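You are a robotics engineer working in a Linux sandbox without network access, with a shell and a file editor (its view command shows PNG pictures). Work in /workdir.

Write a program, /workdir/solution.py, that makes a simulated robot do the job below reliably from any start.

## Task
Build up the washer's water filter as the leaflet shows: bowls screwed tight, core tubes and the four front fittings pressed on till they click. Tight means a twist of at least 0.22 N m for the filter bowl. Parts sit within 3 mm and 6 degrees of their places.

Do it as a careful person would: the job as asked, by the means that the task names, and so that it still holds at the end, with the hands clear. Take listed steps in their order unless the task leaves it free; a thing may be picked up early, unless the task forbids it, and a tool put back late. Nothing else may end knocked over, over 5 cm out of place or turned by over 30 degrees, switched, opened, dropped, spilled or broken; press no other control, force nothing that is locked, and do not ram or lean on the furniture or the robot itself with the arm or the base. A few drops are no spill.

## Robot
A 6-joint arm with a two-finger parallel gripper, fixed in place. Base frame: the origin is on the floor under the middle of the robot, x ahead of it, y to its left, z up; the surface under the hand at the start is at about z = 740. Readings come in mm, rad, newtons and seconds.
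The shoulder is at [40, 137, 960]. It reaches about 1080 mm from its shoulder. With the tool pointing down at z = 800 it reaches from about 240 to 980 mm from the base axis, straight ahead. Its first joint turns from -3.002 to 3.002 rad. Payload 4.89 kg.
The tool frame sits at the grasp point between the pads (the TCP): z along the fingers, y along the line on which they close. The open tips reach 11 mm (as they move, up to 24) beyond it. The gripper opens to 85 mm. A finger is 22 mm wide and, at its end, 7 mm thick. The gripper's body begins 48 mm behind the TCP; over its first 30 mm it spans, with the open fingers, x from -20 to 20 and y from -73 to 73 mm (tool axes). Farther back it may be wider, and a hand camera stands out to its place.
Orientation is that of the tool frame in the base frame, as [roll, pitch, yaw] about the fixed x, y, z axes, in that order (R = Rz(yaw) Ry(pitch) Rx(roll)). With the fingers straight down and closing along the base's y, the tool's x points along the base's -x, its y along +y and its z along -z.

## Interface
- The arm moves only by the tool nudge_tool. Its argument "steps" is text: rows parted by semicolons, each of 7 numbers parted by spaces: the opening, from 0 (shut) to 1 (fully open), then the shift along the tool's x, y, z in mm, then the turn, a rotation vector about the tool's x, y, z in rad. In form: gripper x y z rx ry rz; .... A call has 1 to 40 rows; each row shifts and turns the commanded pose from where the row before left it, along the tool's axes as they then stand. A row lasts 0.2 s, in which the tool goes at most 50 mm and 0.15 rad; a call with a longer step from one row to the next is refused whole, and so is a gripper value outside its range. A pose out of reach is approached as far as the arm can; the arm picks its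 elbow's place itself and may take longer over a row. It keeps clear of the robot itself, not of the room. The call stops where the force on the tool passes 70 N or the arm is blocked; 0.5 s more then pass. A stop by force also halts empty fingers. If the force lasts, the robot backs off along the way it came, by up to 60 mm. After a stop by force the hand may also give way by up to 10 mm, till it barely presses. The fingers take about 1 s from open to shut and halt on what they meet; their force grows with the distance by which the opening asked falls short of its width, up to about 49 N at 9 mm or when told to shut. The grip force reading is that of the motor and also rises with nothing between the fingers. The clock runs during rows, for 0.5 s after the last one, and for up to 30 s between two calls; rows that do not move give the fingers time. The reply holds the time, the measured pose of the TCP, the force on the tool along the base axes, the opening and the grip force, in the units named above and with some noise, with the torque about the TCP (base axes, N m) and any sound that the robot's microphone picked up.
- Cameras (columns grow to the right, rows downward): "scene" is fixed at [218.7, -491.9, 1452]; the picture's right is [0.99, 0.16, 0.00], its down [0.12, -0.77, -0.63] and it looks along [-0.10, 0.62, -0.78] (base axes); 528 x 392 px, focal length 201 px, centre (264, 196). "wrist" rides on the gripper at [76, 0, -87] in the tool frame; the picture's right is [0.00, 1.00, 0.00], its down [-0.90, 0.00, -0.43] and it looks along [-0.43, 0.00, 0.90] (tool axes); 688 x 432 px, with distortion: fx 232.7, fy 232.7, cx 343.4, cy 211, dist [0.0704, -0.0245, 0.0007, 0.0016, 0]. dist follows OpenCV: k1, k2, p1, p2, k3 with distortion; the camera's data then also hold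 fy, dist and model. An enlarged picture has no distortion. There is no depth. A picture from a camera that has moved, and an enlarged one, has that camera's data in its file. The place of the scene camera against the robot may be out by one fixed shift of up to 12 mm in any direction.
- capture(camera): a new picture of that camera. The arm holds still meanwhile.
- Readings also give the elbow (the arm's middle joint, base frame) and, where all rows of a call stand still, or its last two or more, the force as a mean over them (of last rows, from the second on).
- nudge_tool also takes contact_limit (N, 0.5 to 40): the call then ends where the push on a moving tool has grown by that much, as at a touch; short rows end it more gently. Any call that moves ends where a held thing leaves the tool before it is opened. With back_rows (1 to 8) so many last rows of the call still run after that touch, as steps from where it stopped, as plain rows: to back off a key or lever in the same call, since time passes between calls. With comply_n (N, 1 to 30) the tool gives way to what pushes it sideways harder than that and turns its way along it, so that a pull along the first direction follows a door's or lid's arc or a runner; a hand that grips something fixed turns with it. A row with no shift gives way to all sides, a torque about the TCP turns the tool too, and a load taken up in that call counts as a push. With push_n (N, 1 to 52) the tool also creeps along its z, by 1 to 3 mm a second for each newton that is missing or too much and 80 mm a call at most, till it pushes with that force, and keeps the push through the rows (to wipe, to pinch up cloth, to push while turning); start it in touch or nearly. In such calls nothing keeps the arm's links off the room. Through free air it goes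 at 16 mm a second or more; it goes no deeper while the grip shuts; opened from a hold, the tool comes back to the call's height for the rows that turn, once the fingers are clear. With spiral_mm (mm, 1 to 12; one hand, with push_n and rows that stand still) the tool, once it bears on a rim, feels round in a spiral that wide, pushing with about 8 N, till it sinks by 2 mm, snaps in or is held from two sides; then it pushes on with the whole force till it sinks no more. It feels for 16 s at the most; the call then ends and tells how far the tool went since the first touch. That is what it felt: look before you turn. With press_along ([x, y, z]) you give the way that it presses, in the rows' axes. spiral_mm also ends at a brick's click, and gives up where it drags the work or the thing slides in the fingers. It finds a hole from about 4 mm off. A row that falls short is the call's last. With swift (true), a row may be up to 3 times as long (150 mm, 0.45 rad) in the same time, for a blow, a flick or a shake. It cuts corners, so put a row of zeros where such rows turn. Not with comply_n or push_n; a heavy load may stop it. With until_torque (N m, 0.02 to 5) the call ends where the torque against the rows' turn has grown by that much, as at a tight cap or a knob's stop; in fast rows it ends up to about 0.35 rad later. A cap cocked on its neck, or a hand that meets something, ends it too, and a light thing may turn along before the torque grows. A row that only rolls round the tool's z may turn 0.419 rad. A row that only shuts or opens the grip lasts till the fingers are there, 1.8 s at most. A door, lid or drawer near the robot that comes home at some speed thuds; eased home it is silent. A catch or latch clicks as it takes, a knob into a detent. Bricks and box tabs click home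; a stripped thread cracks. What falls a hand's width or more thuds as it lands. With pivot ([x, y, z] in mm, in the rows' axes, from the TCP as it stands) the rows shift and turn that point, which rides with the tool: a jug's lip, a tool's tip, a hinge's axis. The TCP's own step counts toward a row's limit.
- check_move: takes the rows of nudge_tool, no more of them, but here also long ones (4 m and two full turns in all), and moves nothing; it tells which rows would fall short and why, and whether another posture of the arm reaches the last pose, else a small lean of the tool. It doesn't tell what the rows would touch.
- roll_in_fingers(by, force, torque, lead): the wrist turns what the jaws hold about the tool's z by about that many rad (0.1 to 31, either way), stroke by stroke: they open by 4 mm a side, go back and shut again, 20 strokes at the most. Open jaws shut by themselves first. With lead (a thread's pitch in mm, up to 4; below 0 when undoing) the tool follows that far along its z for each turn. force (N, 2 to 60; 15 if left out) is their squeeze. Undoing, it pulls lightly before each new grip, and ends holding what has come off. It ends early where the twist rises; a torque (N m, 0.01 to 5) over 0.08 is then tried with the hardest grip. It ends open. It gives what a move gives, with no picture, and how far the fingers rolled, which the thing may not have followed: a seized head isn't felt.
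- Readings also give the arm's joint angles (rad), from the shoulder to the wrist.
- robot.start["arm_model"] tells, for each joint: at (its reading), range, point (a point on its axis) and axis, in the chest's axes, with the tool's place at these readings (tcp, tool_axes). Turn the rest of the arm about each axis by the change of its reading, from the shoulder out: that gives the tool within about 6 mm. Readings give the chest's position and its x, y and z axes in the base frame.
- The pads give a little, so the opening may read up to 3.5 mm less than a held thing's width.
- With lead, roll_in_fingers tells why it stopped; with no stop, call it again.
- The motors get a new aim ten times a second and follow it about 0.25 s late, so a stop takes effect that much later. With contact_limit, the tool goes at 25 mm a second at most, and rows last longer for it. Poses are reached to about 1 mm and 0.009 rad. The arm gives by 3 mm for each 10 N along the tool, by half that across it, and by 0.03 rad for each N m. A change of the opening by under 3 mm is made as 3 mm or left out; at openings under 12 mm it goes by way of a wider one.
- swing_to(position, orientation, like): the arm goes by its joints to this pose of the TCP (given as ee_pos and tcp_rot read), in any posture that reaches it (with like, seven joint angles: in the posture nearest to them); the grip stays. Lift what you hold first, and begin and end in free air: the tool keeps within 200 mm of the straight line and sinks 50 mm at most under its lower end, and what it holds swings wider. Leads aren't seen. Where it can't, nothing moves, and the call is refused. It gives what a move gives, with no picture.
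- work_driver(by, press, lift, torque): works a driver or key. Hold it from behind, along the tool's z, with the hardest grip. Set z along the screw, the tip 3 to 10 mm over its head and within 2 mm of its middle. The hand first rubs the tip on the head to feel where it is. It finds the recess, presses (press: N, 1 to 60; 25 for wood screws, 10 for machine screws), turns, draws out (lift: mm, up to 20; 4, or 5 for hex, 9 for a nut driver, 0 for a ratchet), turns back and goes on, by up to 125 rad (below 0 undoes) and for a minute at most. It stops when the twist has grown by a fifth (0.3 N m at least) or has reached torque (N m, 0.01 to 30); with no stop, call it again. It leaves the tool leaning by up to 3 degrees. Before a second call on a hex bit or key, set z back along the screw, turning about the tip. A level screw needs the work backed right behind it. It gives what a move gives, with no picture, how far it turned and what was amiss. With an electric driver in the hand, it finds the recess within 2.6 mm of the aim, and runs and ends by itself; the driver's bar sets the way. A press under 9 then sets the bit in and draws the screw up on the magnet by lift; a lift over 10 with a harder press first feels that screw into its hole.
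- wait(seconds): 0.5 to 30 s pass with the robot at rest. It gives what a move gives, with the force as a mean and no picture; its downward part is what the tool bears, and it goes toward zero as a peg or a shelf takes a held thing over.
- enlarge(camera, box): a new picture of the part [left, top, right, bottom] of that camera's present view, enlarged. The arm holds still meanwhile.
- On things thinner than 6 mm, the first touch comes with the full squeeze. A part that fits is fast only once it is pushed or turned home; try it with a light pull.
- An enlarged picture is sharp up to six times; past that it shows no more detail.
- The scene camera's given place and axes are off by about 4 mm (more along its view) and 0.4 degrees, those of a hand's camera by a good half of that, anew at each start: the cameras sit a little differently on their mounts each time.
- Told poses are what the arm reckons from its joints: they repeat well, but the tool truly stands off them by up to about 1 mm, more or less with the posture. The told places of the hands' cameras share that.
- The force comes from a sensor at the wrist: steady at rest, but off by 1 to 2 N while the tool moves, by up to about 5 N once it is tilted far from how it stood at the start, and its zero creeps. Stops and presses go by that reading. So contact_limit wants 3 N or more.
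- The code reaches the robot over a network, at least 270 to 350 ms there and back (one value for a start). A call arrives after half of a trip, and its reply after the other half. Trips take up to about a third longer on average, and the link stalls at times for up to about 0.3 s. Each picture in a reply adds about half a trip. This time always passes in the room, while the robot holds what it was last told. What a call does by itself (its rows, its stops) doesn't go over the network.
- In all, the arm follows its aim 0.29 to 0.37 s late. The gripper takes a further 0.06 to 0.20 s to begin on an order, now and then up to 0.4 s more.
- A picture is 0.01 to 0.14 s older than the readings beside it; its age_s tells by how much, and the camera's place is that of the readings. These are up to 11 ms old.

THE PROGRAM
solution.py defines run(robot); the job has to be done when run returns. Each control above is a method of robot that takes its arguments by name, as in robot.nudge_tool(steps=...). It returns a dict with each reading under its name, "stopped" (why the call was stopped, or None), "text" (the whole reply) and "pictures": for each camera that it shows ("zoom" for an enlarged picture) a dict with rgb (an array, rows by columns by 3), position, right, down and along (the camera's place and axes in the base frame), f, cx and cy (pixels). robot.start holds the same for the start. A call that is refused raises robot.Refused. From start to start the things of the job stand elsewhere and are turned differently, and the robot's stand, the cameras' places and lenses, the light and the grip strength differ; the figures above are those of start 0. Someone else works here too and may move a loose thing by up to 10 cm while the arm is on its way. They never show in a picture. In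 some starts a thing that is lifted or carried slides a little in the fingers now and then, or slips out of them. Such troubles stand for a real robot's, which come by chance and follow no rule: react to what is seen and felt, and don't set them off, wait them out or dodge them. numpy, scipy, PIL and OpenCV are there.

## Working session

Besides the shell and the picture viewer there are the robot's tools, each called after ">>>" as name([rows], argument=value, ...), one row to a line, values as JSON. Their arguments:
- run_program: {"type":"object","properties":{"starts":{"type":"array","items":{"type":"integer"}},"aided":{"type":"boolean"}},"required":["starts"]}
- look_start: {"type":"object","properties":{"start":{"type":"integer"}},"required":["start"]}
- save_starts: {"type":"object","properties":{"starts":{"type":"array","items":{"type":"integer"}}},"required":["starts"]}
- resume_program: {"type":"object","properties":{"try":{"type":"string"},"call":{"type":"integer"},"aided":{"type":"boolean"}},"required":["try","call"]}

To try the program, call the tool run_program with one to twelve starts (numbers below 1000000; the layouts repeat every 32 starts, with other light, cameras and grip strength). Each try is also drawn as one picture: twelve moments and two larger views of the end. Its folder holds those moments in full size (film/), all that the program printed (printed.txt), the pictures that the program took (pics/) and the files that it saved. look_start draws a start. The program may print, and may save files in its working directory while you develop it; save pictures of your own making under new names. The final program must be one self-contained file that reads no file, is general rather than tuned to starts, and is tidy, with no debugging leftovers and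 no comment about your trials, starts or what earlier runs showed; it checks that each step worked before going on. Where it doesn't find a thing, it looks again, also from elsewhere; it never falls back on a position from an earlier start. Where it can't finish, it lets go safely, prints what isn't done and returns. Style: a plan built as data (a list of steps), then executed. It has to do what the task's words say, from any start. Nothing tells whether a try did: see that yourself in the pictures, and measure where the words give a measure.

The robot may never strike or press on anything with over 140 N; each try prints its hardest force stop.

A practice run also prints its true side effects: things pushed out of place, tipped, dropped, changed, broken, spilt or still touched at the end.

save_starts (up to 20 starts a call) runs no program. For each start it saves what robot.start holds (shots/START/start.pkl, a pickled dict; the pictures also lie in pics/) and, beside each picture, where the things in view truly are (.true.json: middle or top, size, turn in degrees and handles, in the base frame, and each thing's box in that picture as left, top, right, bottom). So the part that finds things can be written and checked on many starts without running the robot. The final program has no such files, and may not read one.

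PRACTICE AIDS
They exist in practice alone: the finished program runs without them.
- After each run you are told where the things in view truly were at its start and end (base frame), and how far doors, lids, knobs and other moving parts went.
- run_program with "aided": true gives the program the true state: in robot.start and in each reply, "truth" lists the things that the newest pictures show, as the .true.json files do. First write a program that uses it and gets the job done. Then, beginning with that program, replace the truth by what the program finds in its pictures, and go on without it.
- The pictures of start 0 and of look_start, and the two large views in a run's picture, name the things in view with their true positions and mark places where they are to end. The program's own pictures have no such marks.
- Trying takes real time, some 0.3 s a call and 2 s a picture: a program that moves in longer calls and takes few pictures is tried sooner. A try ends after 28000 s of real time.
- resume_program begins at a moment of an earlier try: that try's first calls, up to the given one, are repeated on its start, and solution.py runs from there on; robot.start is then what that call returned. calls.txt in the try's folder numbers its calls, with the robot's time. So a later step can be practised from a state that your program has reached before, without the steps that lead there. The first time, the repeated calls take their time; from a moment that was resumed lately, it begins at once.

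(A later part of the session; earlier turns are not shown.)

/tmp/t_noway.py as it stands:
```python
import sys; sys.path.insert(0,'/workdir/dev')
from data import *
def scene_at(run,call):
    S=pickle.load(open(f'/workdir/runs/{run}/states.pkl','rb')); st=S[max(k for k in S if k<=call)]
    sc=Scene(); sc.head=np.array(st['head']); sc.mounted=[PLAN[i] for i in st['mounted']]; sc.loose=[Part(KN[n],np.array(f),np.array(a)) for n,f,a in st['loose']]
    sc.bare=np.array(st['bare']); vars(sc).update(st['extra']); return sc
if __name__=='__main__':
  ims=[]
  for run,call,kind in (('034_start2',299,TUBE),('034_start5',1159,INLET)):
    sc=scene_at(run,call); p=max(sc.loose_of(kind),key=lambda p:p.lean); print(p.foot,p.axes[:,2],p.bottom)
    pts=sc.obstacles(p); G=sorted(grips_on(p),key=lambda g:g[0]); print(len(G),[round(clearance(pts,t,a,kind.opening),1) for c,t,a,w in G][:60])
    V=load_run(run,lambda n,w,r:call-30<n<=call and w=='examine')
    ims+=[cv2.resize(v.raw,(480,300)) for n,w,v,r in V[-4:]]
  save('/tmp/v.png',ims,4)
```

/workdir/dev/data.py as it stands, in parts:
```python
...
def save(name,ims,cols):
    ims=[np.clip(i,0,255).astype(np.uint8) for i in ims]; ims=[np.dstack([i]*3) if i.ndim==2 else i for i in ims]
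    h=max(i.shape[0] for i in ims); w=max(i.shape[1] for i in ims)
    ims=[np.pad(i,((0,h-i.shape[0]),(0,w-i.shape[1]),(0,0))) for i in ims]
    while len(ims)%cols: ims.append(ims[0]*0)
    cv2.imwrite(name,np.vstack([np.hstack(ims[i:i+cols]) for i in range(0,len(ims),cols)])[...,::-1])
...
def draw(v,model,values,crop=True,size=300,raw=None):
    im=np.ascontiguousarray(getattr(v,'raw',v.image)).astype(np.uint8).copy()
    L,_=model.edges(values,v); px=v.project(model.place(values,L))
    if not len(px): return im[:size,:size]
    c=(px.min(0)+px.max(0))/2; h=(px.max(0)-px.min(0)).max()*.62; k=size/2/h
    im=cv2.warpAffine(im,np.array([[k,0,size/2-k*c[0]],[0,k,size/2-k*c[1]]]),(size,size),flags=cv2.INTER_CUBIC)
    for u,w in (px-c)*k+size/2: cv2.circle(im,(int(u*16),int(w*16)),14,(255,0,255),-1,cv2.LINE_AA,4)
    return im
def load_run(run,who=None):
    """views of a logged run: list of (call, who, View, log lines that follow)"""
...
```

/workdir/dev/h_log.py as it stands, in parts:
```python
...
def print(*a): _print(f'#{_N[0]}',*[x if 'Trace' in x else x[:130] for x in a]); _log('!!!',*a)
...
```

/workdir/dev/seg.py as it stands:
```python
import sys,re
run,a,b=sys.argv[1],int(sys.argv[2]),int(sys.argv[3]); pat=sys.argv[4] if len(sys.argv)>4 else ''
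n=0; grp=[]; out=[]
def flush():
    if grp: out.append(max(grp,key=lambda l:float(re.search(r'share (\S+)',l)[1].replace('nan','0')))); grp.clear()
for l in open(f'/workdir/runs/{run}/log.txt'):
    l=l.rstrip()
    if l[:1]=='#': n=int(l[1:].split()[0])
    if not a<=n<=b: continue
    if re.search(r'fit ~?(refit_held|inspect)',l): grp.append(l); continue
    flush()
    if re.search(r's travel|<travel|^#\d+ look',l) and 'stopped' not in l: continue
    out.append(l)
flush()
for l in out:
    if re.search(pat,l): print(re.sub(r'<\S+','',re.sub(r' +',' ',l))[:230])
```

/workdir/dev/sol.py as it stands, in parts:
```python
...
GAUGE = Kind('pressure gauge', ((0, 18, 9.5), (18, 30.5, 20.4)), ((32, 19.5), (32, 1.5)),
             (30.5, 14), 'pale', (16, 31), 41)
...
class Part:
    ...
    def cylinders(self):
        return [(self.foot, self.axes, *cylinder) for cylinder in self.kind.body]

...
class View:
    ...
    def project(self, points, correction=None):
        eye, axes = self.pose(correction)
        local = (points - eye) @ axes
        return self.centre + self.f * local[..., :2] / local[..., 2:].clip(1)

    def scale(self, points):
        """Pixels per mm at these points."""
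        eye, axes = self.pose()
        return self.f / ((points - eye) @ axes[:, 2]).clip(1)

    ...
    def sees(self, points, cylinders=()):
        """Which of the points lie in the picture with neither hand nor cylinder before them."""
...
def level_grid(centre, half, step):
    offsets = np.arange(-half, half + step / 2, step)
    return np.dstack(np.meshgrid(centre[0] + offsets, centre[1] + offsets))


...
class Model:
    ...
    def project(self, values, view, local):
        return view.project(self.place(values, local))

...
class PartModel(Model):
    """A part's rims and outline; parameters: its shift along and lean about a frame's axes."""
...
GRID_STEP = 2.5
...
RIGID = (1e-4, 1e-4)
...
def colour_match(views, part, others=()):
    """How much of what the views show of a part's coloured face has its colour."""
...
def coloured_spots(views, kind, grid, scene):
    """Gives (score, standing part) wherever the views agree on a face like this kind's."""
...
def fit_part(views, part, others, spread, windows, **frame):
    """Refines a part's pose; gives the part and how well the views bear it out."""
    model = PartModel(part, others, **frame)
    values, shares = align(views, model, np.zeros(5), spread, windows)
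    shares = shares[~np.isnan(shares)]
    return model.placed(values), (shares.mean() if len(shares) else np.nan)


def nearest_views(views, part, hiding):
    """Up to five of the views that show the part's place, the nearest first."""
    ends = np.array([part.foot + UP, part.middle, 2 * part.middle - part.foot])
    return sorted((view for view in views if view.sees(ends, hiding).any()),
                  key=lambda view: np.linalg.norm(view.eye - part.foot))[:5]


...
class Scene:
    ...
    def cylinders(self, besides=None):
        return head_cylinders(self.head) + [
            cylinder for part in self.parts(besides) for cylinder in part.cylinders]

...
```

```bash
cd /workdir; python dev/seg.py 037_start7 813 945 'grasp |strays|!!!|fit |heard|stopped|found' | cut -c1-230 | head -50
```

```text
#813 1732s bring [661.2, 336.0, 997.5] F [-0.3, -1.2, 0.1] o 64.5 heard: thud
!!! filter bowl at +0 mm along the head: DROPPED
 fit ~inspect filter bowl [659.56 342.33 783.35] moved [-0.03 0. 1.35] lean 0.0 share 0.23 col 0.25
 fit ~inspect filter bowl [659.76 342.18 774.72] moved [-0.02 -0.04 0.72] lean 0.0 share 0.29 col 0.17
 fit ~inspect filter bowl [659.88 342.16 783.39] moved [-0.01 0.02 1.39] lean 0.0 share 0.27 col 0.22
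 found 5 of 6 [('shut-off', 888.0, 215.0, 745.0), ('outlet h', 987.0, 116.0, 745.0), ('inlet ho', 821.0, 148.0, 745.0), ('pressure', 863.0, -21.0, 740.0), ('filter b', 1072.0, 180.0, 745.0)]
 strays filter bowl [(0.17, 521.0, 239.0, 788.0, 107), (0.05, 688.0, 289.0, 828.0, 2), (0.05, 723.0, 295.0, 811.0, 7), (0.05, 951.0, 379.0, 797.0, 79)] true-est [62.83 62.87 34.02] tilt 0
 strays filter bowl [(0.07, 589.0, 265.0, 797.0, 86), (0.04, 570.0, 258.0, 812.0, 2), (0.04, 588.0, 229.0, 816.0, 4)] true-est [-5.45 36.59 25.48] tilt 0
 strays filter bowl [(0.06, 698.0, 324.0, 819.0, 3), (0.06, 626.0, 254.0, 808.0, 1), (0.04, 744.0, 299.0, 799.0, 37), (0.04, 695.0, 280.0, 818.0, 4)] true-est [ 22.66 0.71 -22.07] tilt 92
 strays filter bowl [(0.05, 685.0, 285.0, 811.0, 6), (0.05, 671.0, 265.0, 816.0, 2), (0.03, 782.0, 336.0, 812.0, 11), (0.03, 798.0, 366.0, 816.0, 10)] true-est [ 35.71 39.81 -13.94] tilt 92
 strays filter bowl [(0.05, 868.0, 470.0, 787.0, 97), (0.04, 893.0, 381.0, 781.0, 104), (0.01, 930.0, 373.0, 793.0, 14), (0.0, 886.0, 301.0, 794.0, 2)] true-est [-146.63 -144.87 9.54] tilt 92
 grasp filter bowl grips_on w 51 part lean 0 tilt 34 hand lean 34 roll 0.0 room 15.0
 fit refit_loose filter bowl [1071.89 180.16 745.02] moved [0.13 0.35 0.02] lean 0.0 share 0.61 col 0.45 true-est [-0.89 -0.16 -0.02] tilt 0
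 fit refit_loose filter bowl [1071.85 180.17 745.04] moved [-0.04 0. 0.04] lean 0.0 share 0.69 col 0.46 true-est [-0.85 -0.17 -0.04] tilt 0
 fit refit_loose filter bowl [1072. 180.38 745.01] moved [0.15 0.21 0.01] lean 0.0 share 0.63 col 0.42 true-est [-1. -0.38 -0.01] tilt 0
#906 1973s lower [756.1, 25.0, 831.9] F [-0.5, -0.3, -0.4] o 50.4 stopped in row 21: TOUCH
 grasp filter bowl grips_on w 51 part lean 0 tilt -0 hand lean 0 roll -0.1 room 15.0
 fit refit_loose filter bowl [760.38 24.25 740.01] moved [-0.4 -0.07 0.01] lean 0.0 share 0.66 col 0.15 true-est [-0.38 -0.25 -0.01] tilt 0
 fit refit_loose filter bowl [760.21 24.37 740.01] moved [-0.17 0.12 0.01] lean 0.0 share 0.75 col 0.33 true-est [-0.21 -0.37 -0.01] tilt 0
 fit refit_loose filter bowl [760.23 24.3 740.01] moved [ 0.02 -0.07 0.01] lean 0.0 share 0.74 col 0.35 true-est [-0.23 -0.3 -0.01] tilt 0
 fit ~refit_held filter bowl [660.01 341.15 885.7 ] moved [-0.04 0.02 0.3 ] lean 0.3 share 0.72 col 0.51 true-est [-0.01 -0.15 -0.7 ] tilt 0
#926 2012s lower [658.9, 342.9, 905.8] F [-1.3, 0.4, -0.5] o 50.4 stopped in row 11: TOUCH
#927 2014s lower [659.2, 343.3, 904.8] F [-2.2, 0.8, 1.1] o 50.4 stopped in row 3: TOUCH
#928 2015s lower [659.4, 343.1, 904.2] F [-1.9, 0.6, -0.3] o 50.4 stopped in row 3: TOUCH
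 fit ~refit_held filter bowl [658.58 342.4 865.84] moved [-0.03 0.05 -0.06] lean 0.3 share 0.71 col 0.56 true-est [ 0.42 -0.4 -0.84] tilt 0
#935 2028s lower [659.1, 343.0, 905.8] F [-1.4, 0.5, 0.3] o 50.4 stopped in row 11: TOUCH
#936 2030s lower [659.4, 343.3, 905.7] F [-1.5, 0.4, 0.8] o 50.4 stopped in row 2: TOUCH
#937 2034s rest [656.7, 345.5, 896.9] F [-2.1, -0.1, 1.0] o 50.4 the tool went since the first touch: [-2.6, 2.0, -8.8] | stopped in row 3: it sank and bears again, or is held from two sides; the commanded pose is now the measured
#938 2035s lower [656.6, 345.5, 896.7] F [-2.1, 0.1, 0.9] o 50.4 stopped in row 2: TOUCH
!!! filter bowl at +0 mm along the head: the filter bowl does not go onto its place
#941 2047s lower [656.0, 459.5, 828.7] F [-1.4, -0.1, 1.5] o 50.4 stopped in row 20: TOUCH
```

```bash
cd /workdir; python dev/seg.py 037_start16 876 1435 'grasp |strays|!!!|fit refit_loose|found' | cut -c1-230 | head -60
```

```text
!!! filter bowl at -85 mm along the head: DROPPED
 found 6 of 7 [('shut-off', 888.0, 74.0, 745.0), ('outlet h', 987.0, -25.0, 745.0), ('inlet ho', 821.0, 7.0, 745.0), ('pressure', 900.0, -103.0, 745.0), ('filter b', 1011.0, 99.0, 745.0), ('filter b', 1071.0, 39.0, 745.0)]
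 strays filter bowl [(0.08, 664.0, 110.0, 799.0, 78), (0.07, 734.0, 403.0, 786.0, 104), (0.05, 881.0, 272.0, 788.0, 101), (0.05, 757.0, 190.0, 829.0, 8)] true-est [66.93 32.4 22.31] tilt 5
 strays filter bowl [(0.06, 638.0, 180.0, 776.0, 74), (0.06, 696.0, 112.0, 812.0, 5), (0.06, 646.0, 97.0, 817.0, 2), (0.05, 660.0, 91.0, 807.0, 7)] true-est [ 92.96 -37.88 44.67] tilt 5
 strays filter bowl [(0.04, 725.0, 445.0, 782.0, 112), (0.0, 711.0, 476.0, 791.0, 1), (0.0, 656.0, 422.0, 793.0, 3)] true-est [ 5.64 -302.82 38.91] tilt 5
 strays filter bowl [(0.12, 848.0, 201.0, 808.0, 8), (0.05, 894.0, 226.0, 785.0, 112), (0.04, 847.0, 240.0, 809.0, 5), (0.01, 912.0, 195.0, 793.0, 3)] true-est [-116.76 -58.95 12.63] tilt 5
 strays filter bowl [(0.13, 689.0, 113.0, 823.0, 4), (0.07, 724.0, 228.0, 786.0, 60), (0.06, 777.0, 169.0, 821.0, 3), (0.06, 750.0, 151.0, 814.0, 2)] true-est [41.51 29.14 -1.79] tilt 5
 strays filter bowl [(0.05, 1022.0, 44.0, 808.0, 53)] true-est [ 48.66 -4.64 -14.87] tilt 0
 grasp filter bowl grips_on w 51 part lean 0 tilt 17 hand lean 17 roll -0.0 room 15.0
 fit refit_loose filter bowl [1011.6 98.81 745.01] moved [0.12 0.06 0.01] lean 0.0 share 0.66 col 0.41 true-est [-0.6 0.19 -0.01] tilt 0
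 fit refit_loose filter bowl [1011.5 98.72 745.02] moved [-0.1 -0.09 0.02] lean 0.0 share 0.73 col 0.37 true-est [-0.5 0.28 -0.02] tilt 0
 fit refit_loose filter bowl [1011.83 98.76 745.03] moved [0.33 0.04 0.03] lean 0.0 share 0.68 col 0.40 true-est [-0.83 0.24 -0.03] tilt 0
 grasp filter bowl grips_on w 51 part lean 0 tilt -0 hand lean 0 roll -0.1 room 15.0
 fit refit_loose filter bowl [ 775.71 -131.58 739.99] moved [-0.65 -0.23 -0.01] lean 0.0 share 0.68 col 0.21 true-est [-0.71 0.58 0.01] tilt 0
 fit refit_loose filter bowl [ 775.89 -131.54 740. ] moved [ 0.18 0.04 -0. ] lean 0.0 share 0.81 col 0.34 true-est [-0.89 0.54 0. ] tilt 0
 fit refit_loose filter bowl [ 775.44 -131.43 740.01] moved [-0.44 0.11 0.01] lean 0.0 share 0.77 col 0.36 true-est [-0.44 0.43 -0.01] tilt 0
 grasp filter bowl grips_on w 51 part lean 0 tilt 34 hand lean 34 roll 0.0 room 15.0
 fit refit_loose filter bowl [1072.12 38.54 745.01] moved [ 0.64 -0.14 0.01] lean 0.0 share 0.59 col 0.47 true-est [-1.12 0.46 -0.01] tilt 0
 fit refit_loose filter bowl [1071.85 38.53 745.04] moved [-0.27 -0.01 0.04] lean 0.0 share 0.69 col 0.43 true-est [-0.85 0.47 -0.04] tilt 0
 fit refit_loose filter bowl [1071.88 38.6 745.02] moved [0.03 0.07 0.02] lean 0.0 share 0.68 col 0.41 true-est [-0.88 0.4 -0.02] tilt 0
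 grasp filter bowl grips_on w 51 part lean 0 tilt -0 hand lean 0 roll 0.0 room 15.0
 fit refit_loose filter bowl [ 832.72 -191.08 740. ] moved [-0.09 -0.04 -0. ] lean 0.0 share 0.70 col 0.24 true-est [-0.72 0.08 0. ] tilt 0
 fit refit_loose filter bowl [ 832.87 -191.2 740. ] moved [ 0.15 -0.11 0. ] lean 0.0 share 0.78 col 0.35 true-est [-0.87 0.2 -0. ] tilt 0
 fit refit_loose filter bowl [ 832.71 -191.01 740.01] moved [-0.17 0.18 0.01] lean 0.0 share 0.78 col 0.37 true-est [-0.71 0.01 -0.01] tilt 0
!!! filter bowl at +0 mm along the head: not home yet
 found 4 of 5 [('shut-off', 888.0, 74.0, 745.0), ('outlet h', 987.0, -25.0, 745.0), ('inlet ho', 821.0, 7.0, 745.0), ('pressure', 900.0, -103.0, 745.0)]
 strays filter bowl [(0.09, 656.0, 118.0, 795.0, 81), (0.08, 844.0, 285.0, 790.0, 104), (0.07, 688.0, 173.0, 800.0, 85), (0.07, 747.0, 152.0, 821.0, 8)] true-est [-8.8 33.79 27.28] tilt 0
 strays filter bowl [(0.07, 594.0, 209.0, 784.0, 97), (0.07, 693.0, 108.0, 814.0, 3), (0.07, 657.0, 85.0, 820.0, 6), (0.06, 640.0, 109.0, 817.0, 4)] true-est [ 53.37 -56.67 37.72] tilt 0
 strays filter bowl [(0.05, 834.0, 210.0, 810.0, 4), (0.04, 864.0, 265.0, 791.0, 113), (0.04, 921.0, 267.0, 788.0, 107)] true-est [-115.35 -13.33 12.48] tilt 0
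 strays filter bowl [(0.08, 621.0, 97.0, 791.0, 2), (0.08, 686.0, 100.0, 826.0, 7), (0.08, 667.0, 270.0, 789.0, 109), (0.07, 749.0, 107.0, 791.0, 17)] true-est [25.85 54.79 30.95] tilt 0
 found 4 of 5 [('shut-off', 888.0, 74.0, 745.0), ('outlet h', 987.0, -25.0, 745.0), ('inlet ho', 821.0, 7.0, 745.0), ('pressure', 900.0, -103.0, 745.0)]
 strays filter bowl [(0.11, 654.0, 120.0, 796.0, 87), (0.06, 854.0, 274.0, 795.0, 106), (0.06, 697.0, 103.0, 815.0, 2), (0.06, 761.0, 240.0, 776.0, 103)] true-est [-6.77 31.79 25.65] tilt 0
 strays filter bowl [(0.08, 657.0, 85.0, 822.0, 5), (0.07, 592.0, 207.0, 777.0, 100), (0.07, 644.0, 107.0, 809.0, 5), (0.05, 697.0, 108.0, 810.0, 9)] true-est [-9.8 66.83 -0.09] tilt 0
 strays filter bowl [(0.05, 894.0, 231.0, 784.0, 111), (0.05, 838.0, 204.0, 816.0, 3), (0.04, 870.0, 255.0, 784.0, 113), (0.0, 938.0, 209.0, 793.0, 2)] true-est [-175.44 -33.6 38. ] tilt 0
 strays filter bowl [(0.09, 730.0, 135.0, 785.0, 60), (0.08, 705.0, 158.0, 820.0, 2), (0.07, 773.0, 169.0, 809.0, 8), (0.07, 696.0, 106.0, 816.0, 3)] true-est [ 7.53 -11.42 34.08] tilt 0
!!! filter bowl at +85 mm along the head: no filter bowl was found
 found 4 of 5 [('shut-off', 888.0, 74.0, 745.0), ('outlet h', 987.0, -25.0, 745.0), ('inlet ho', 821.0, 7.0, 745.0), ('pressure', 900.0, -103.0, 745.0)]
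 strays filter bowl [(0.08, 593.0, 76.0, 780.0, 102), (0.08, 732.0, 405.0, 785.0, 100), (0.07, 698.0, 104.0, 805.0, 3), (0.06, 685.0, 177.0, 782.0, 92)] true-est [54.11 76.23 42.41] tilt 0
 strays filter bowl [(0.06, 626.0, 123.0, 824.0, 50), (0.06, 643.0, 100.0, 809.0, 1), (0.04, 652.0, 80.0, 811.0, 3)] true-est [21.2 29.24 -1.54] tilt 0
 strays filter bowl [(0.03, 723.0, 426.0, 785.0, 107), (0.0, 654.0, 420.0, 791.0, 3), (0.0, 709.0, 474.0, 788.0, 4)] true-est [ -4.15 -228.56 37.27] tilt 0
 strays filter bowl [(0.12, 702.0, 156.0, 819.0, 4), (0.1, 733.0, 141.0, 777.0, 76), (0.08, 695.0, 104.0, 815.0, 3), (0.07, 775.0, 169.0, 822.0, 3)] true-est [16.87 41.45 2.96] tilt 0
 grasp filter bowl grips_on w 51 part lean 4 tilt -0 hand lean 4 roll -0.7 room 3.0
 fit refit_loose filter bowl [704.36 157.67 770.66] moved [-1.08 1.53 0. ] lean 4.0 share 0.27 col 0.76
!!! filter bowl at +85 mm along the head: the filter bowl is not where it was
 found 4 of 5 [('shut-off', 888.0, 74.0, 745.0), ('outlet h', 987.0, -25.0, 745.0), ('inlet ho', 821.0, 7.0, 745.0), ('pressure', 900.0, -103.0, 745.0)]
 strays filter bowl [(0.09, 660.0, 113.0, 793.0, 81), (0.07, 733.0, 403.0, 786.0, 100), (0.07, 699.0, 103.0, 805.0, 3), (0.06, 881.0, 271.0, 787.0, 102)] true-est [-12.85 39.45 28.52] tilt 0
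 strays filter bowl [(0.07, 693.0, 107.0, 813.0, 4), (0.07, 642.0, 108.0, 809.0, 1), (0.06, 658.0, 84.0, 821.0, 8), (0.06, 650.0, 185.0, 806.0, 68)] true-est [44.71 17.17 5.67] tilt 0
 strays filter bowl [(0.04, 723.0, 426.0, 785.0, 109), (0.0, 710.0, 474.0, 789.0, 2), (0.0, 655.0, 421.0, 792.0, 3)] true-est [ -3.64 -229.01 36.54] tilt 0
 strays filter bowl [(0.09, 731.0, 135.0, 785.0, 60), (0.07, 695.0, 105.0, 817.0, 3), (0.07, 775.0, 169.0, 818.0, 3), (0.05, 660.0, 84.0, 814.0, 3)] true-est [ 7.24 -11.32 33.71] tilt 0
 found 4 of 5 [('shut-off', 888.0, 74.0, 745.0), ('outlet h', 987.0, -25.0, 745.0), ('inlet ho', 821.0, 6.0, 745.0), ('pressure', 901.0, -103.0, 740.0)]
 strays filter bowl [(0.1, 657.0, 112.0, 797.0, 84), (0.08, 844.0, 285.0, 790.0, 103), (0.07, 611.0, 157.0, 810.0, 5), (0.06, 639.0, 94.0, 823.0, 11)] true-est [-9.85 39.58 25.49] tilt 0
 strays filter bowl [(0.07, 693.0, 108.0, 813.0, 4), (0.07, 657.0, 84.0, 821.0, 7), (0.06, 592.0, 215.0, 791.0, 71), (0.04, 701.0, 76.0, 785.0, 61)] true-est [44.63 16.34 6.38] tilt 0
 strays filter bowl [(0.06, 835.0, 210.0, 809.0, 5), (0.04, 779.0, 328.0, 778.0, 114), (0.04, 864.0, 265.0, 791.0, 113)] true-est [-115.68 -13.23 13.36] tilt 0
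 strays filter bowl [(0.1, 676.0, 195.0, 814.0, 4), (0.09, 672.0, 174.0, 798.0, 88), (0.07, 659.0, 113.0, 809.0, 82)] true-est [42.69 2.11 8.27] tilt 0
 found 4 of 5 [('shut-off', 888.0, 74.0, 745.0), ('outlet h', 987.0, -25.0, 745.0), ('inlet ho', 821.0, 7.0, 745.0), ('pressure', 899.0, -103.0, 745.0)]
 strays filter bowl [(0.07, 642.0, 88.0, 779.0, 120), (0.06, 754.0, 234.0, 789.0, 87), (0.06, 697.0, 103.0, 815.0, 2), (0.06, 846.0, 283.0, 786.0, 101)] true-est [ 5.35 64.43 42.99] tilt 0
 strays filter bowl [(0.07, 644.0, 102.0, 805.0, 4), (0.07, 659.0, 116.0, 801.0, 81), (0.06, 609.0, 156.0, 810.0, 10), (0.06, 693.0, 108.0, 812.0, 7)] true-est [ 3.49 50.01 17.08] tilt 0
 strays filter bowl [(0.25, 675.0, 272.0, 778.0, 113), (0.09, 743.0, 321.0, 792.0, 113), (0.05, 733.0, 237.0, 823.0, 1), (0.05, 763.0, 185.0, 820.0, 3)] true-est [ 44.39 -74.82 44.31] tilt 0
 grasp filter bowl grips_on w 51 part lean 113 tilt -112 hand lean 1 roll 1.3 room 15.0
 fit refit_loose filter bowl [699.48 233.51 796.42] moved [ 1.19 -0.36 0. ] lean 112.7 share 0.25 col 0.80
```

```bash
cd /workdir; python dev/seg.py 037_start30 895 912 | cut -c1-200 | head -24; python dev/seg.py 037_start7 813 860 'look' | tr '\n' ' ' | cut -c1-600; echo; python dev/seg.py 037_start16 876 925 'look' | tr '\n' ' ' | cut -c1-600
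cat > /tmp/t_see.py <<'E'
import sys; sys.path.insert(0,'/tmp')
from t_noway import *
ims=[]
for run,a,b,c in (('037_start7',813,866,(719,324,797)),('037_start16',876,935,(731,142,821))):
    V=[v for n,w,v,r in load_run(run,lambda n,w,r:a<n<b and w=='survey')]; c=np.array(c,float)
    V=sorted((v for v in V if v.sees(c[None])[0]),key=lambda v:np.linalg.norm(v.eye-c))[:4]
    for v in V:
        px=v.project(c); h=v.scale(c[None])[0]*130; k=170/h
        ims.append(cv2.warpAffine(np.ascontiguousarray(v.raw),np.array([[k,0,170-k*px[0]],[0,k,170-k*px[1]]]),(340,340),flags=cv2.INTER_CUBIC))
save('/tmp/v.png',ims,4)
E
python /tmp/t_see.py
```

```text
 fit refit_loose filter bowl [709.33 38.12 740.01] moved [-0.18 0.06 0.01] lean 0.0 share 0.75 col 0.34 true-est [-0.33 -0.12 -0.01] tilt 0
#896 2011s close_on [709.1, 38.0, 868.6] F [-1.5, 0.1, -0.2] o 59.1
#897 2015s close_on [709.1, 38.1, 829.3] F [-1.4, 0.2, -0.1] o 59.1
 fit refit_loose filter bowl [709.31 38.11 740. ] moved [-0.02 -0.01 0. ] lean 0.0 share 0.75 col 0.32 true-est [-0.31 -0.11 -0. ] tilt 0
#899 2016s close_on [709.1, 38.0, 828.5] F [-1.0, 0.4, 0.4] o 59.1
#900 2018s grip [709.0, 38.0, 828.7] F [-1.8, 0.2, 0.1] o 50.8
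#901 2020s take [708.6, 38.1, 853.1] F [-1.0, 0.2, -1.3] o 50.8
#903 2024s bring [785.3, 187.7, 984.2] F [-1.4, -0.3, -0.5] o 64.4
!!! filter bowl at -85 mm along the head: DROPPED
#904 2026s stand_off [785.4, 187.1, 1004.3] F [-1.7, -0.2, -0.8] o 64.4 heard: thud
 head [763.71 242.37] 230.24 [] [0.86]
 head [763.7 242.37] 230.24 [] [0.86]
 head [763.33 242.89] 230.15 [] [0.92]
 head [763.33 242.89] 230.15 [] [0.92]
 fit ~inspect filter bowl [839.31 290.23 782.86] moved [0.03 0.02 0.86] lean 0.0 share 0.31 col 0.03
 head [763.42 242.72] 230.17 [] [0.91]
 head [763.42 242.73] 230.17 [] [0.91]
 fit ~inspect filter bowl [839.38 290.07 794.68] moved [0.02 0. 4.68] lean 0.0 share 0.30 col 0.08
```

View /tmp/v.png

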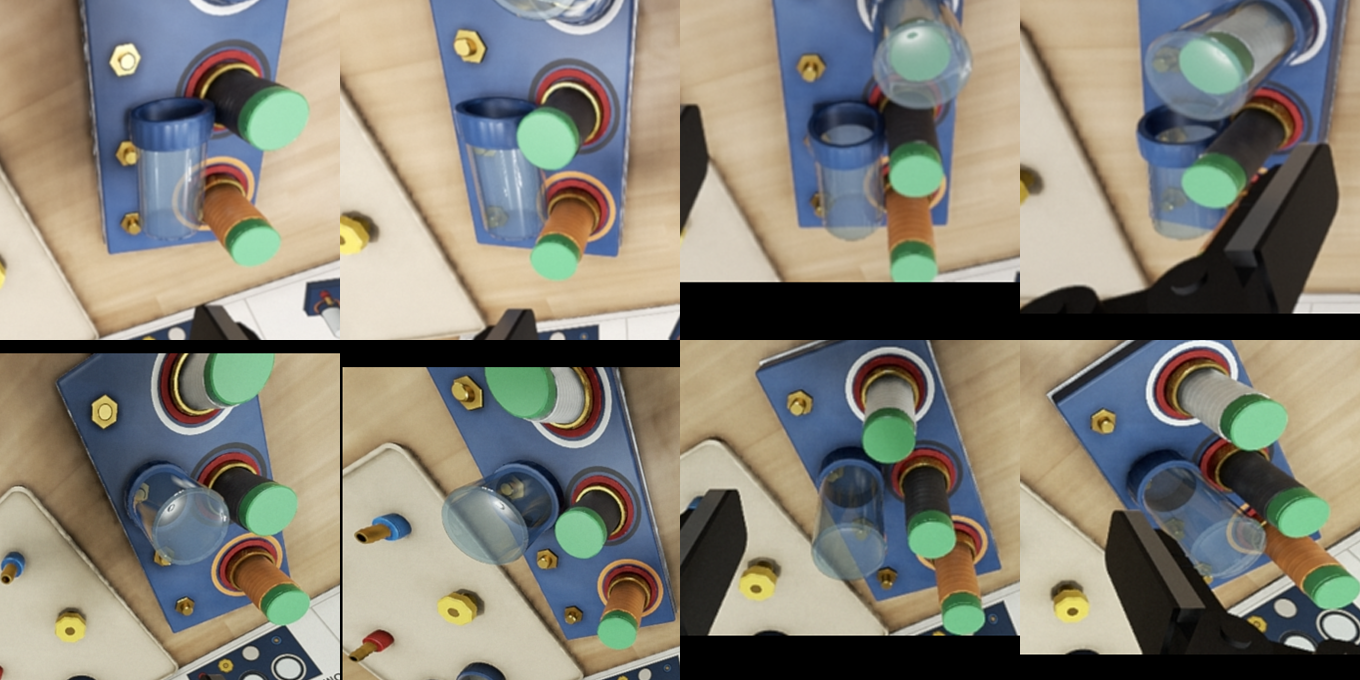

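```bash
cd /workdir; python dev/seg.py 037_start2 63 350 'grasp |strays|!!!|fit refit_l|grip \[|stopped|put_down' | cut -c1-200 | head -64; grep -c . runs/037_start30/log.txt; grep -n "heard" runs/037_start30/log.txt | grep -v snap | cut -c1-140 | tail -5
```

```text
!!! seal ring at -85 mm along the head: DROPPED
 strays seal ring [(0.15, 374.0, 434.0, 782.0, 130), (0.11, 513.0, 338.0, 776.0, 110), (0.04, 542.0, 348.0, 752.0, 164), (0.02, 974.0, -32.0, 766.0, 82)] true-est [ -0.2 10.52 -27.39] tilt 0
 strays seal ring [(0.06, 372.0, 445.0, 772.0, 154), (0.0, 343.0, 402.0, 756.0, 6), (0.0, 382.0, 355.0, 750.0, 5)] true-est [ 1.56 0.41 -16.97] tilt 0
 strays seal ring [(0.02, 553.0, 317.0, 752.0, 153), (0.0, 596.0, 325.0, 747.0, 7)] true-est [-37.56 25.53 3.79] tilt 19
 strays seal ring [(0.04, 534.0, 349.0, 760.0, 15), (0.02, 552.0, 316.0, 750.0, 23)] true-est [-18.65 -5.56 -3.67] tilt 19
 grasp seal ring grips_on w 8 part lean 0 tilt -0 hand lean 0 roll 0.0 room 15.0
 fit refit_loose seal ring [496.95 322.51 753. ] moved [-0.27 -0.42 -0. ] lean 0.0 share 0.70 col 1.00 true-est [0.05 0.49 0. ] tilt 0
 grasp seal ring grips_on w 8 part lean 0 tilt -0 hand lean 0 roll -0.2 room 3.7
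 fit refit_loose seal ring [496.91 322.42 753. ] moved [-0.04 -0.09 0. ] lean 0.0 share 0.82 col 1.00 true-est [ 0.09 0.58 -0. ] tilt 0
#144 337s close_on [482.7, 341.3, 782.0] F [-0.2, -0.1, 1.0] o 18.6 stopped in row 5: TOUCH
 grasp seal ring grips_on w 8 part lean 0 tilt -0 hand lean 0 roll 2.9 room 3.7
 fit refit_loose seal ring [497.16 322.73 753. ] moved [0.25 0.31 0. ] lean 0.0 share 0.71 col 1.00 true-est [-0.16 0.27 -0. ] tilt 0
 grasp seal ring grips_on w 8 part lean 0 tilt -0 hand lean 0 roll 2.8 room 2.6
 fit refit_loose seal ring [497.21 322.97 753. ] moved [0.04 0.24 0. ] lean 0.0 share 0.77 col 1.00 true-est [-0.21 0.03 -0. ] tilt 0
#152 356s close_on [512.6, 304.5, 780.1] F [0.3, -0.1, 0.9] o 18.6 stopped in row 5: TOUCH
 grasp seal ring grips_on w 8 part lean 0 tilt 17 hand lean 17 roll 0.9 room 2.1
 fit refit_loose seal ring [497.74 322.68 753. ] moved [ 0.53 -0.29 -0. ] lean 0.0 share 0.69 col 1.00 true-est [ 0.26 0.32 -1. ] tilt 1
 grasp seal ring grips_on w 8 part lean 0 tilt -17 hand lean 17 roll 1.6 room 2.0
 fit refit_loose seal ring [497.26 322.96 753. ] moved [-0.48 0.28 0. ] lean 0.0 share 0.82 col 1.00 true-est [ 0.74 0.04 -1. ] tilt 1
#160 376s close_on [522.1, 321.5, 781.9] F [-0.1, -0.1, 0.4] o 18.6 stopped in row 5: TOUCH
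 grasp seal ring grips_on w 8 part lean 0 tilt -26 hand lean 26 roll -1.2 room 2.6
 fit refit_loose seal ring [497.9 323.28 753. ] moved [0.64 0.32 0. ] lean 0.0 share 0.85 col 1.00 true-est [ 0.1 -0.28 -1. ] tilt 2
 grasp seal ring grips_on w 8 part lean 0 tilt 26 hand lean 26 roll 0.8 room 2.0
 fit refit_loose seal ring [498.03 322.92 753. ] moved [ 0.13 -0.36 -0. ] lean 0.0 share 0.64 col 1.00 true-est [-0.03 0.08 -1. ] tilt 2
#168 400s close_on [495.8, 348.8, 782.4] F [-1.3, 0.9, 0.9] o 18.6 stopped in row 5: TOUCH
!!! seal ring at -85 mm along the head: the fingers do not get at the seal ring
 strays seal ring [(0.62, 520.0, 350.0, 756.0, 162), (0.16, 374.0, 435.0, 779.0, 131), (0.06, 521.0, 367.0, 749.0, 25), (0.05, 547.0, 351.0, 754.0, 163)] true-est [ 0.1 -1.46 -0.89] tilt 17
 strays seal ring [(0.69, 520.0, 350.0, 756.0, 163), (0.05, 545.0, 345.0, 750.0, 160), (0.0, 446.0, 407.0, 753.0, 10)] true-est [ 0.14 -0.63 -0.66] tilt 17
 grasp seal ring grips_on w 8 part lean 17 tilt 43 hand lean 34 roll -1.4 room 2.0
 fit refit_loose seal ring [519.74 349.7 753.26] moved [0.38 0.59 0. ] lean 16.8 share 0.68 col 1.00 true-est [ 0.26 -0.7 -9.26] tilt 17
 fit refit_loose seal ring [519.6 349.75 753.26] moved [-0.14 0.05 -0. ] lean 16.8 share 0.74 col 1.00 true-est [ 0.4 -0.75 -9.26] tilt 17
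 fit refit_loose seal ring [519.53 350.33 753.27] moved [-0.07 0.58 0. ] lean 16.8 share 0.60 col 1.00 true-est [ 0.47 -1.33 -9.27] tilt 17
!!! seal ring at -85 mm along the head: no free place on the table
#240 570s lower [663.8, 363.6, 770.5] F [-0.8, -1.0, 0.6] o 5.3 stopped in row 20: TOUCH
#241 572s grip [664.8, 364.2, 770.4] F [-1.1, -1.4, -0.1] o 14.1
#242 575s put_down [664.2, 363.7, 836.7] F [-1.0, -0.7, -0.6] o 14.1
 strays seal ring [(0.78, 682.0, 348.0, 743.0, 176), (0.78, 682.0, 348.0, 743.0, 176), (0.78, 682.0, 348.0, 743.0, 176), (0.78, 682.0, 348.0, 743.0, 176)] true-est [-0.11 0.05 -0.62] tilt 0
 strays seal ring [(0.75, 682.0, 348.0, 742.0, 0), (0.74, 682.0, 348.0, 742.0, 0), (0.74, 682.0, 348.0, 742.0, 0), (0.74, 682.0, 348.0, 742.0, 0)] true-est [-0.38 0.33 0.25] tilt 0
 grasp seal ring grips_on w 8 part lean 0 tilt -0 hand lean 0 roll 0.0 room 15.0
 fit refit_loose seal ring [374.22 445.61 753. ] moved [ 0.02 -0.36 0. ] lean 0.0 share 0.78 col 1.00 true-est [-0.22 -0.61 -0. ] tilt 0
 grasp seal ring grips_on w 8 part lean 0 tilt -0 hand lean 0 roll 0.0 room 3.3
 fit refit_loose seal ring [374.58 445.1 753. ] moved [ 0.35 -0.51 0. ] lean 0.0 share 0.89 col 1.00 true-est [-0.58 -0.1 -0. ] tilt 0
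 fit refit_loose seal ring [374.57 445.31 753. ] moved [-0.01 0.21 0. ] lean 0.0 share 0.84 col 1.00 true-est [-0.57 -0.31 -0. ] tilt 0
#317 742s lower [773.9, 217.5, 810.1] F [-0.1, 0.0, 0.2] o 8.4 stopped in row 7: TOUCH
 grasp seal ring grips_on w 8 part lean 0 tilt -34 hand lean 34 roll 2.1 room 0.1
 fit refit_loose seal ring [500.04 323.63 745. ] moved [-0.55 -0.03 0. ] lean 0.0 share 0.84 col 1.00 true-est [ 0.96 -1.63 -1. ] tilt 16
 fit refit_loose seal ring [499.78 323.85 745. ] moved [-0.26 0.22 0. ] lean 0.0 share 0.71 col 1.00 true-est [ 1.22 -1.85 -1. ] tilt 16
#334 780s close_on [518.9, 304.3, 771.0] F [-1.5, -0.7, -0.1] o 18.6 stopped in row 5: TOUCH
 fit refit_loose seal ring [500.29 323.86 745. ] moved [0.51 0.01 0. ] lean 0.0 share 0.71 col 1.00 true-est [ 0.71 -1.86 -1. ] tilt 16
#340 797s lower [548.4, 37.0, 767.1] F [0.4, 1.0, -0.6] o 5.7 stopped in row 19: TOUCH
#341 798s grip [548.4, 37.0, 767.3] F [0.6, 0.7, 0.0] o 14.1
#342 800s put_down [548.3, 37.0, 781.6] F [0.4, 0.5, -0.1] o 14.1
 grasp seal ring grips_on w 8 part lean 0 tilt -0 hand lean 0 roll -0.0 room 15.0
 fit refit_loose seal ring [541.83 8.94 745. ] moved [ 2.32 -0.8 0. ] lean 0.0 share 0.31 col 0.47
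!!! seal ring at +0 mm along the head: the seal ring is not where it was
3844
388:#268 652s bring<advance<carry_out [632.7, 409.9, 947.0] F [-0.5, -0.1, -0.2] o 29.2 heard: thud
738:#504 1183s bring<advance<carry_out [708.4, 367.3, 952.3] F [-1.4, 0.2, -0.1] o 48.1 heard: thud
1033:#699 1615s bring<advance<carry_out [754.2, 272.4, 919.7] F [-1.1, 0.3, 0.0] o 47.1 heard: thud
1328:#904 2026s stand_off<recover<carry_out [785.4, 187.1, 1004.3] F [-1.7, -0.2, -0.8] o 64.4 heard: thud
1329:#905 2028s travel<stand_off<recover [763.2, 242.3, 1000.7] F [-1.4, 0.0, 0.0] o 85.1 heard: thud, thud
```

```bash
cd /workdir; python dev/seg.py 037_start30 903 990 'strays|found|!!!' | cut -c1-260 | head -12; cat > /tmp/t_g.py <<'E'
import sys; sys.path.insert(0,'/tmp')
from t_noway import *
run='037_start30'
A=load_run(run,lambda n,w,r:1083<n<1150 and w=='survey'); V=[v for n,w,v,r in A][:17]; print([n for n,*_ in A])
sc=scene_at(run,A[16][0]); sc.loose=[]; grid=level_grid(sc.head,560,GRID_STEP)
sp=coloured_spots(V,GAUGE,grid,sc); print(len(sp),[(round(float(s),2),*p.foot.round()) for s,p in sp[:24]])
p=Part(GAUGE,np.array([892,-103,740.])); N=nearest_views(V,p,sc.cylinders()); q,sh=fit_part(N,p,[], (5,5,2,*RIGID),(5,3,2,1.5,1)); print(q.foot,sh,colour_match(N,q),len(N))
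save('/tmp/v.png',[draw(v,PartModel(q),np.zeros(5),size=250) for v in N],5)
E
python /tmp/t_g.py
```

```text
!!! filter bowl at -85 mm along the head: DROPPED
 found 5 of 7 [('shut-off', 923.0, 110.0, 745.0), ('outlet h', 1022.0, 11.0, 745.0), ('inlet ho', 856.0, 43.0, 745.0), ('filter b', 1046.0, 135.0, 745.0), ('filter b', 1107.0, 75.0, 745.0)]
 strays filter bowl [(0.07, 716.0, 276.0, 812.0, 9), (0.07, 668.0, 191.0, 783.0, 103), (0.07, 674.0, 228.0, 821.0, 9), (0.06, 887.0, 314.0, 797.0, 95)] true-est [ 329.97 -140.76 -19.22] tilt 0
 strays filter bowl [(0.06, 708.0, 359.0, 784.0, 110), (0.04, 677.0, 218.0, 815.0, 8), (0.04, 680.0, 204.0, 812.0, 64), (0.04, 738.0, 263.0, 808.0, 2)] true-est [ 337.68 -224.45 9.21] tilt 0
 strays filter bowl [(0.1, 648.0, 283.0, 797.0, 106), (0.08, 705.0, 148.0, 803.0, 66), (0.05, 742.0, 263.0, 817.0, 2), (0.05, 661.0, 187.0, 811.0, 3)] true-est [ 397.56 -148.34 -3.79] tilt 0
 strays filter bowl [(0.07, 671.0, 309.0, 780.0, 110), (0.05, 685.0, 217.0, 820.0, 4), (0.04, 666.0, 155.0, 796.0, 31), (0.03, 666.0, 189.0, 820.0, 7)] true-est [ 374.6 -173.6 12.98] tilt 0
 strays filter bowl [(0.05, 813.0, 340.0, 814.0, 5), (0.04, 908.0, 299.0, 786.0, 116), (0.03, 830.0, 361.0, 795.0, 20), (0.0, 965.0, 238.0, 791.0, 8)] true-est [ 233.35 -205.04 -21.34] tilt 0
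[1094, 1096, 1098, 1100, 1102, 1104, 1106, 1108, 1110, 1112, 1114, 1116, 1118, 1120, 1122, 1124, 1126]
8 [(0.21, np.float64(882.0), np.float64(355.0), np.float64(740.0)), (0.21, np.float64(979.0), np.float64(260.0), np.float64(745.0)), (0.2, np.float64(987.0), np.float64(262.0), np.float64(740.0)), (0.18, np.float64(877.0), np.float64(355.0), np.float64(745.0)), (0.16, np.float64(1239.0), np.float64(-65.0), np.float64(745.0)), (0.16, np.float64(1244.0), np.float64(-68.0), np.float64(740.0)), (0.15, np.float64(1147.0), np.float64(-155.0), np.float64(740.0)), (0.15, np.float64(1032.0), np.float64(-255.0), np.float64(745.0))]
[ 892.28 -102.64  739.1 ] 0.6282193419335804 0.03378159 5
```

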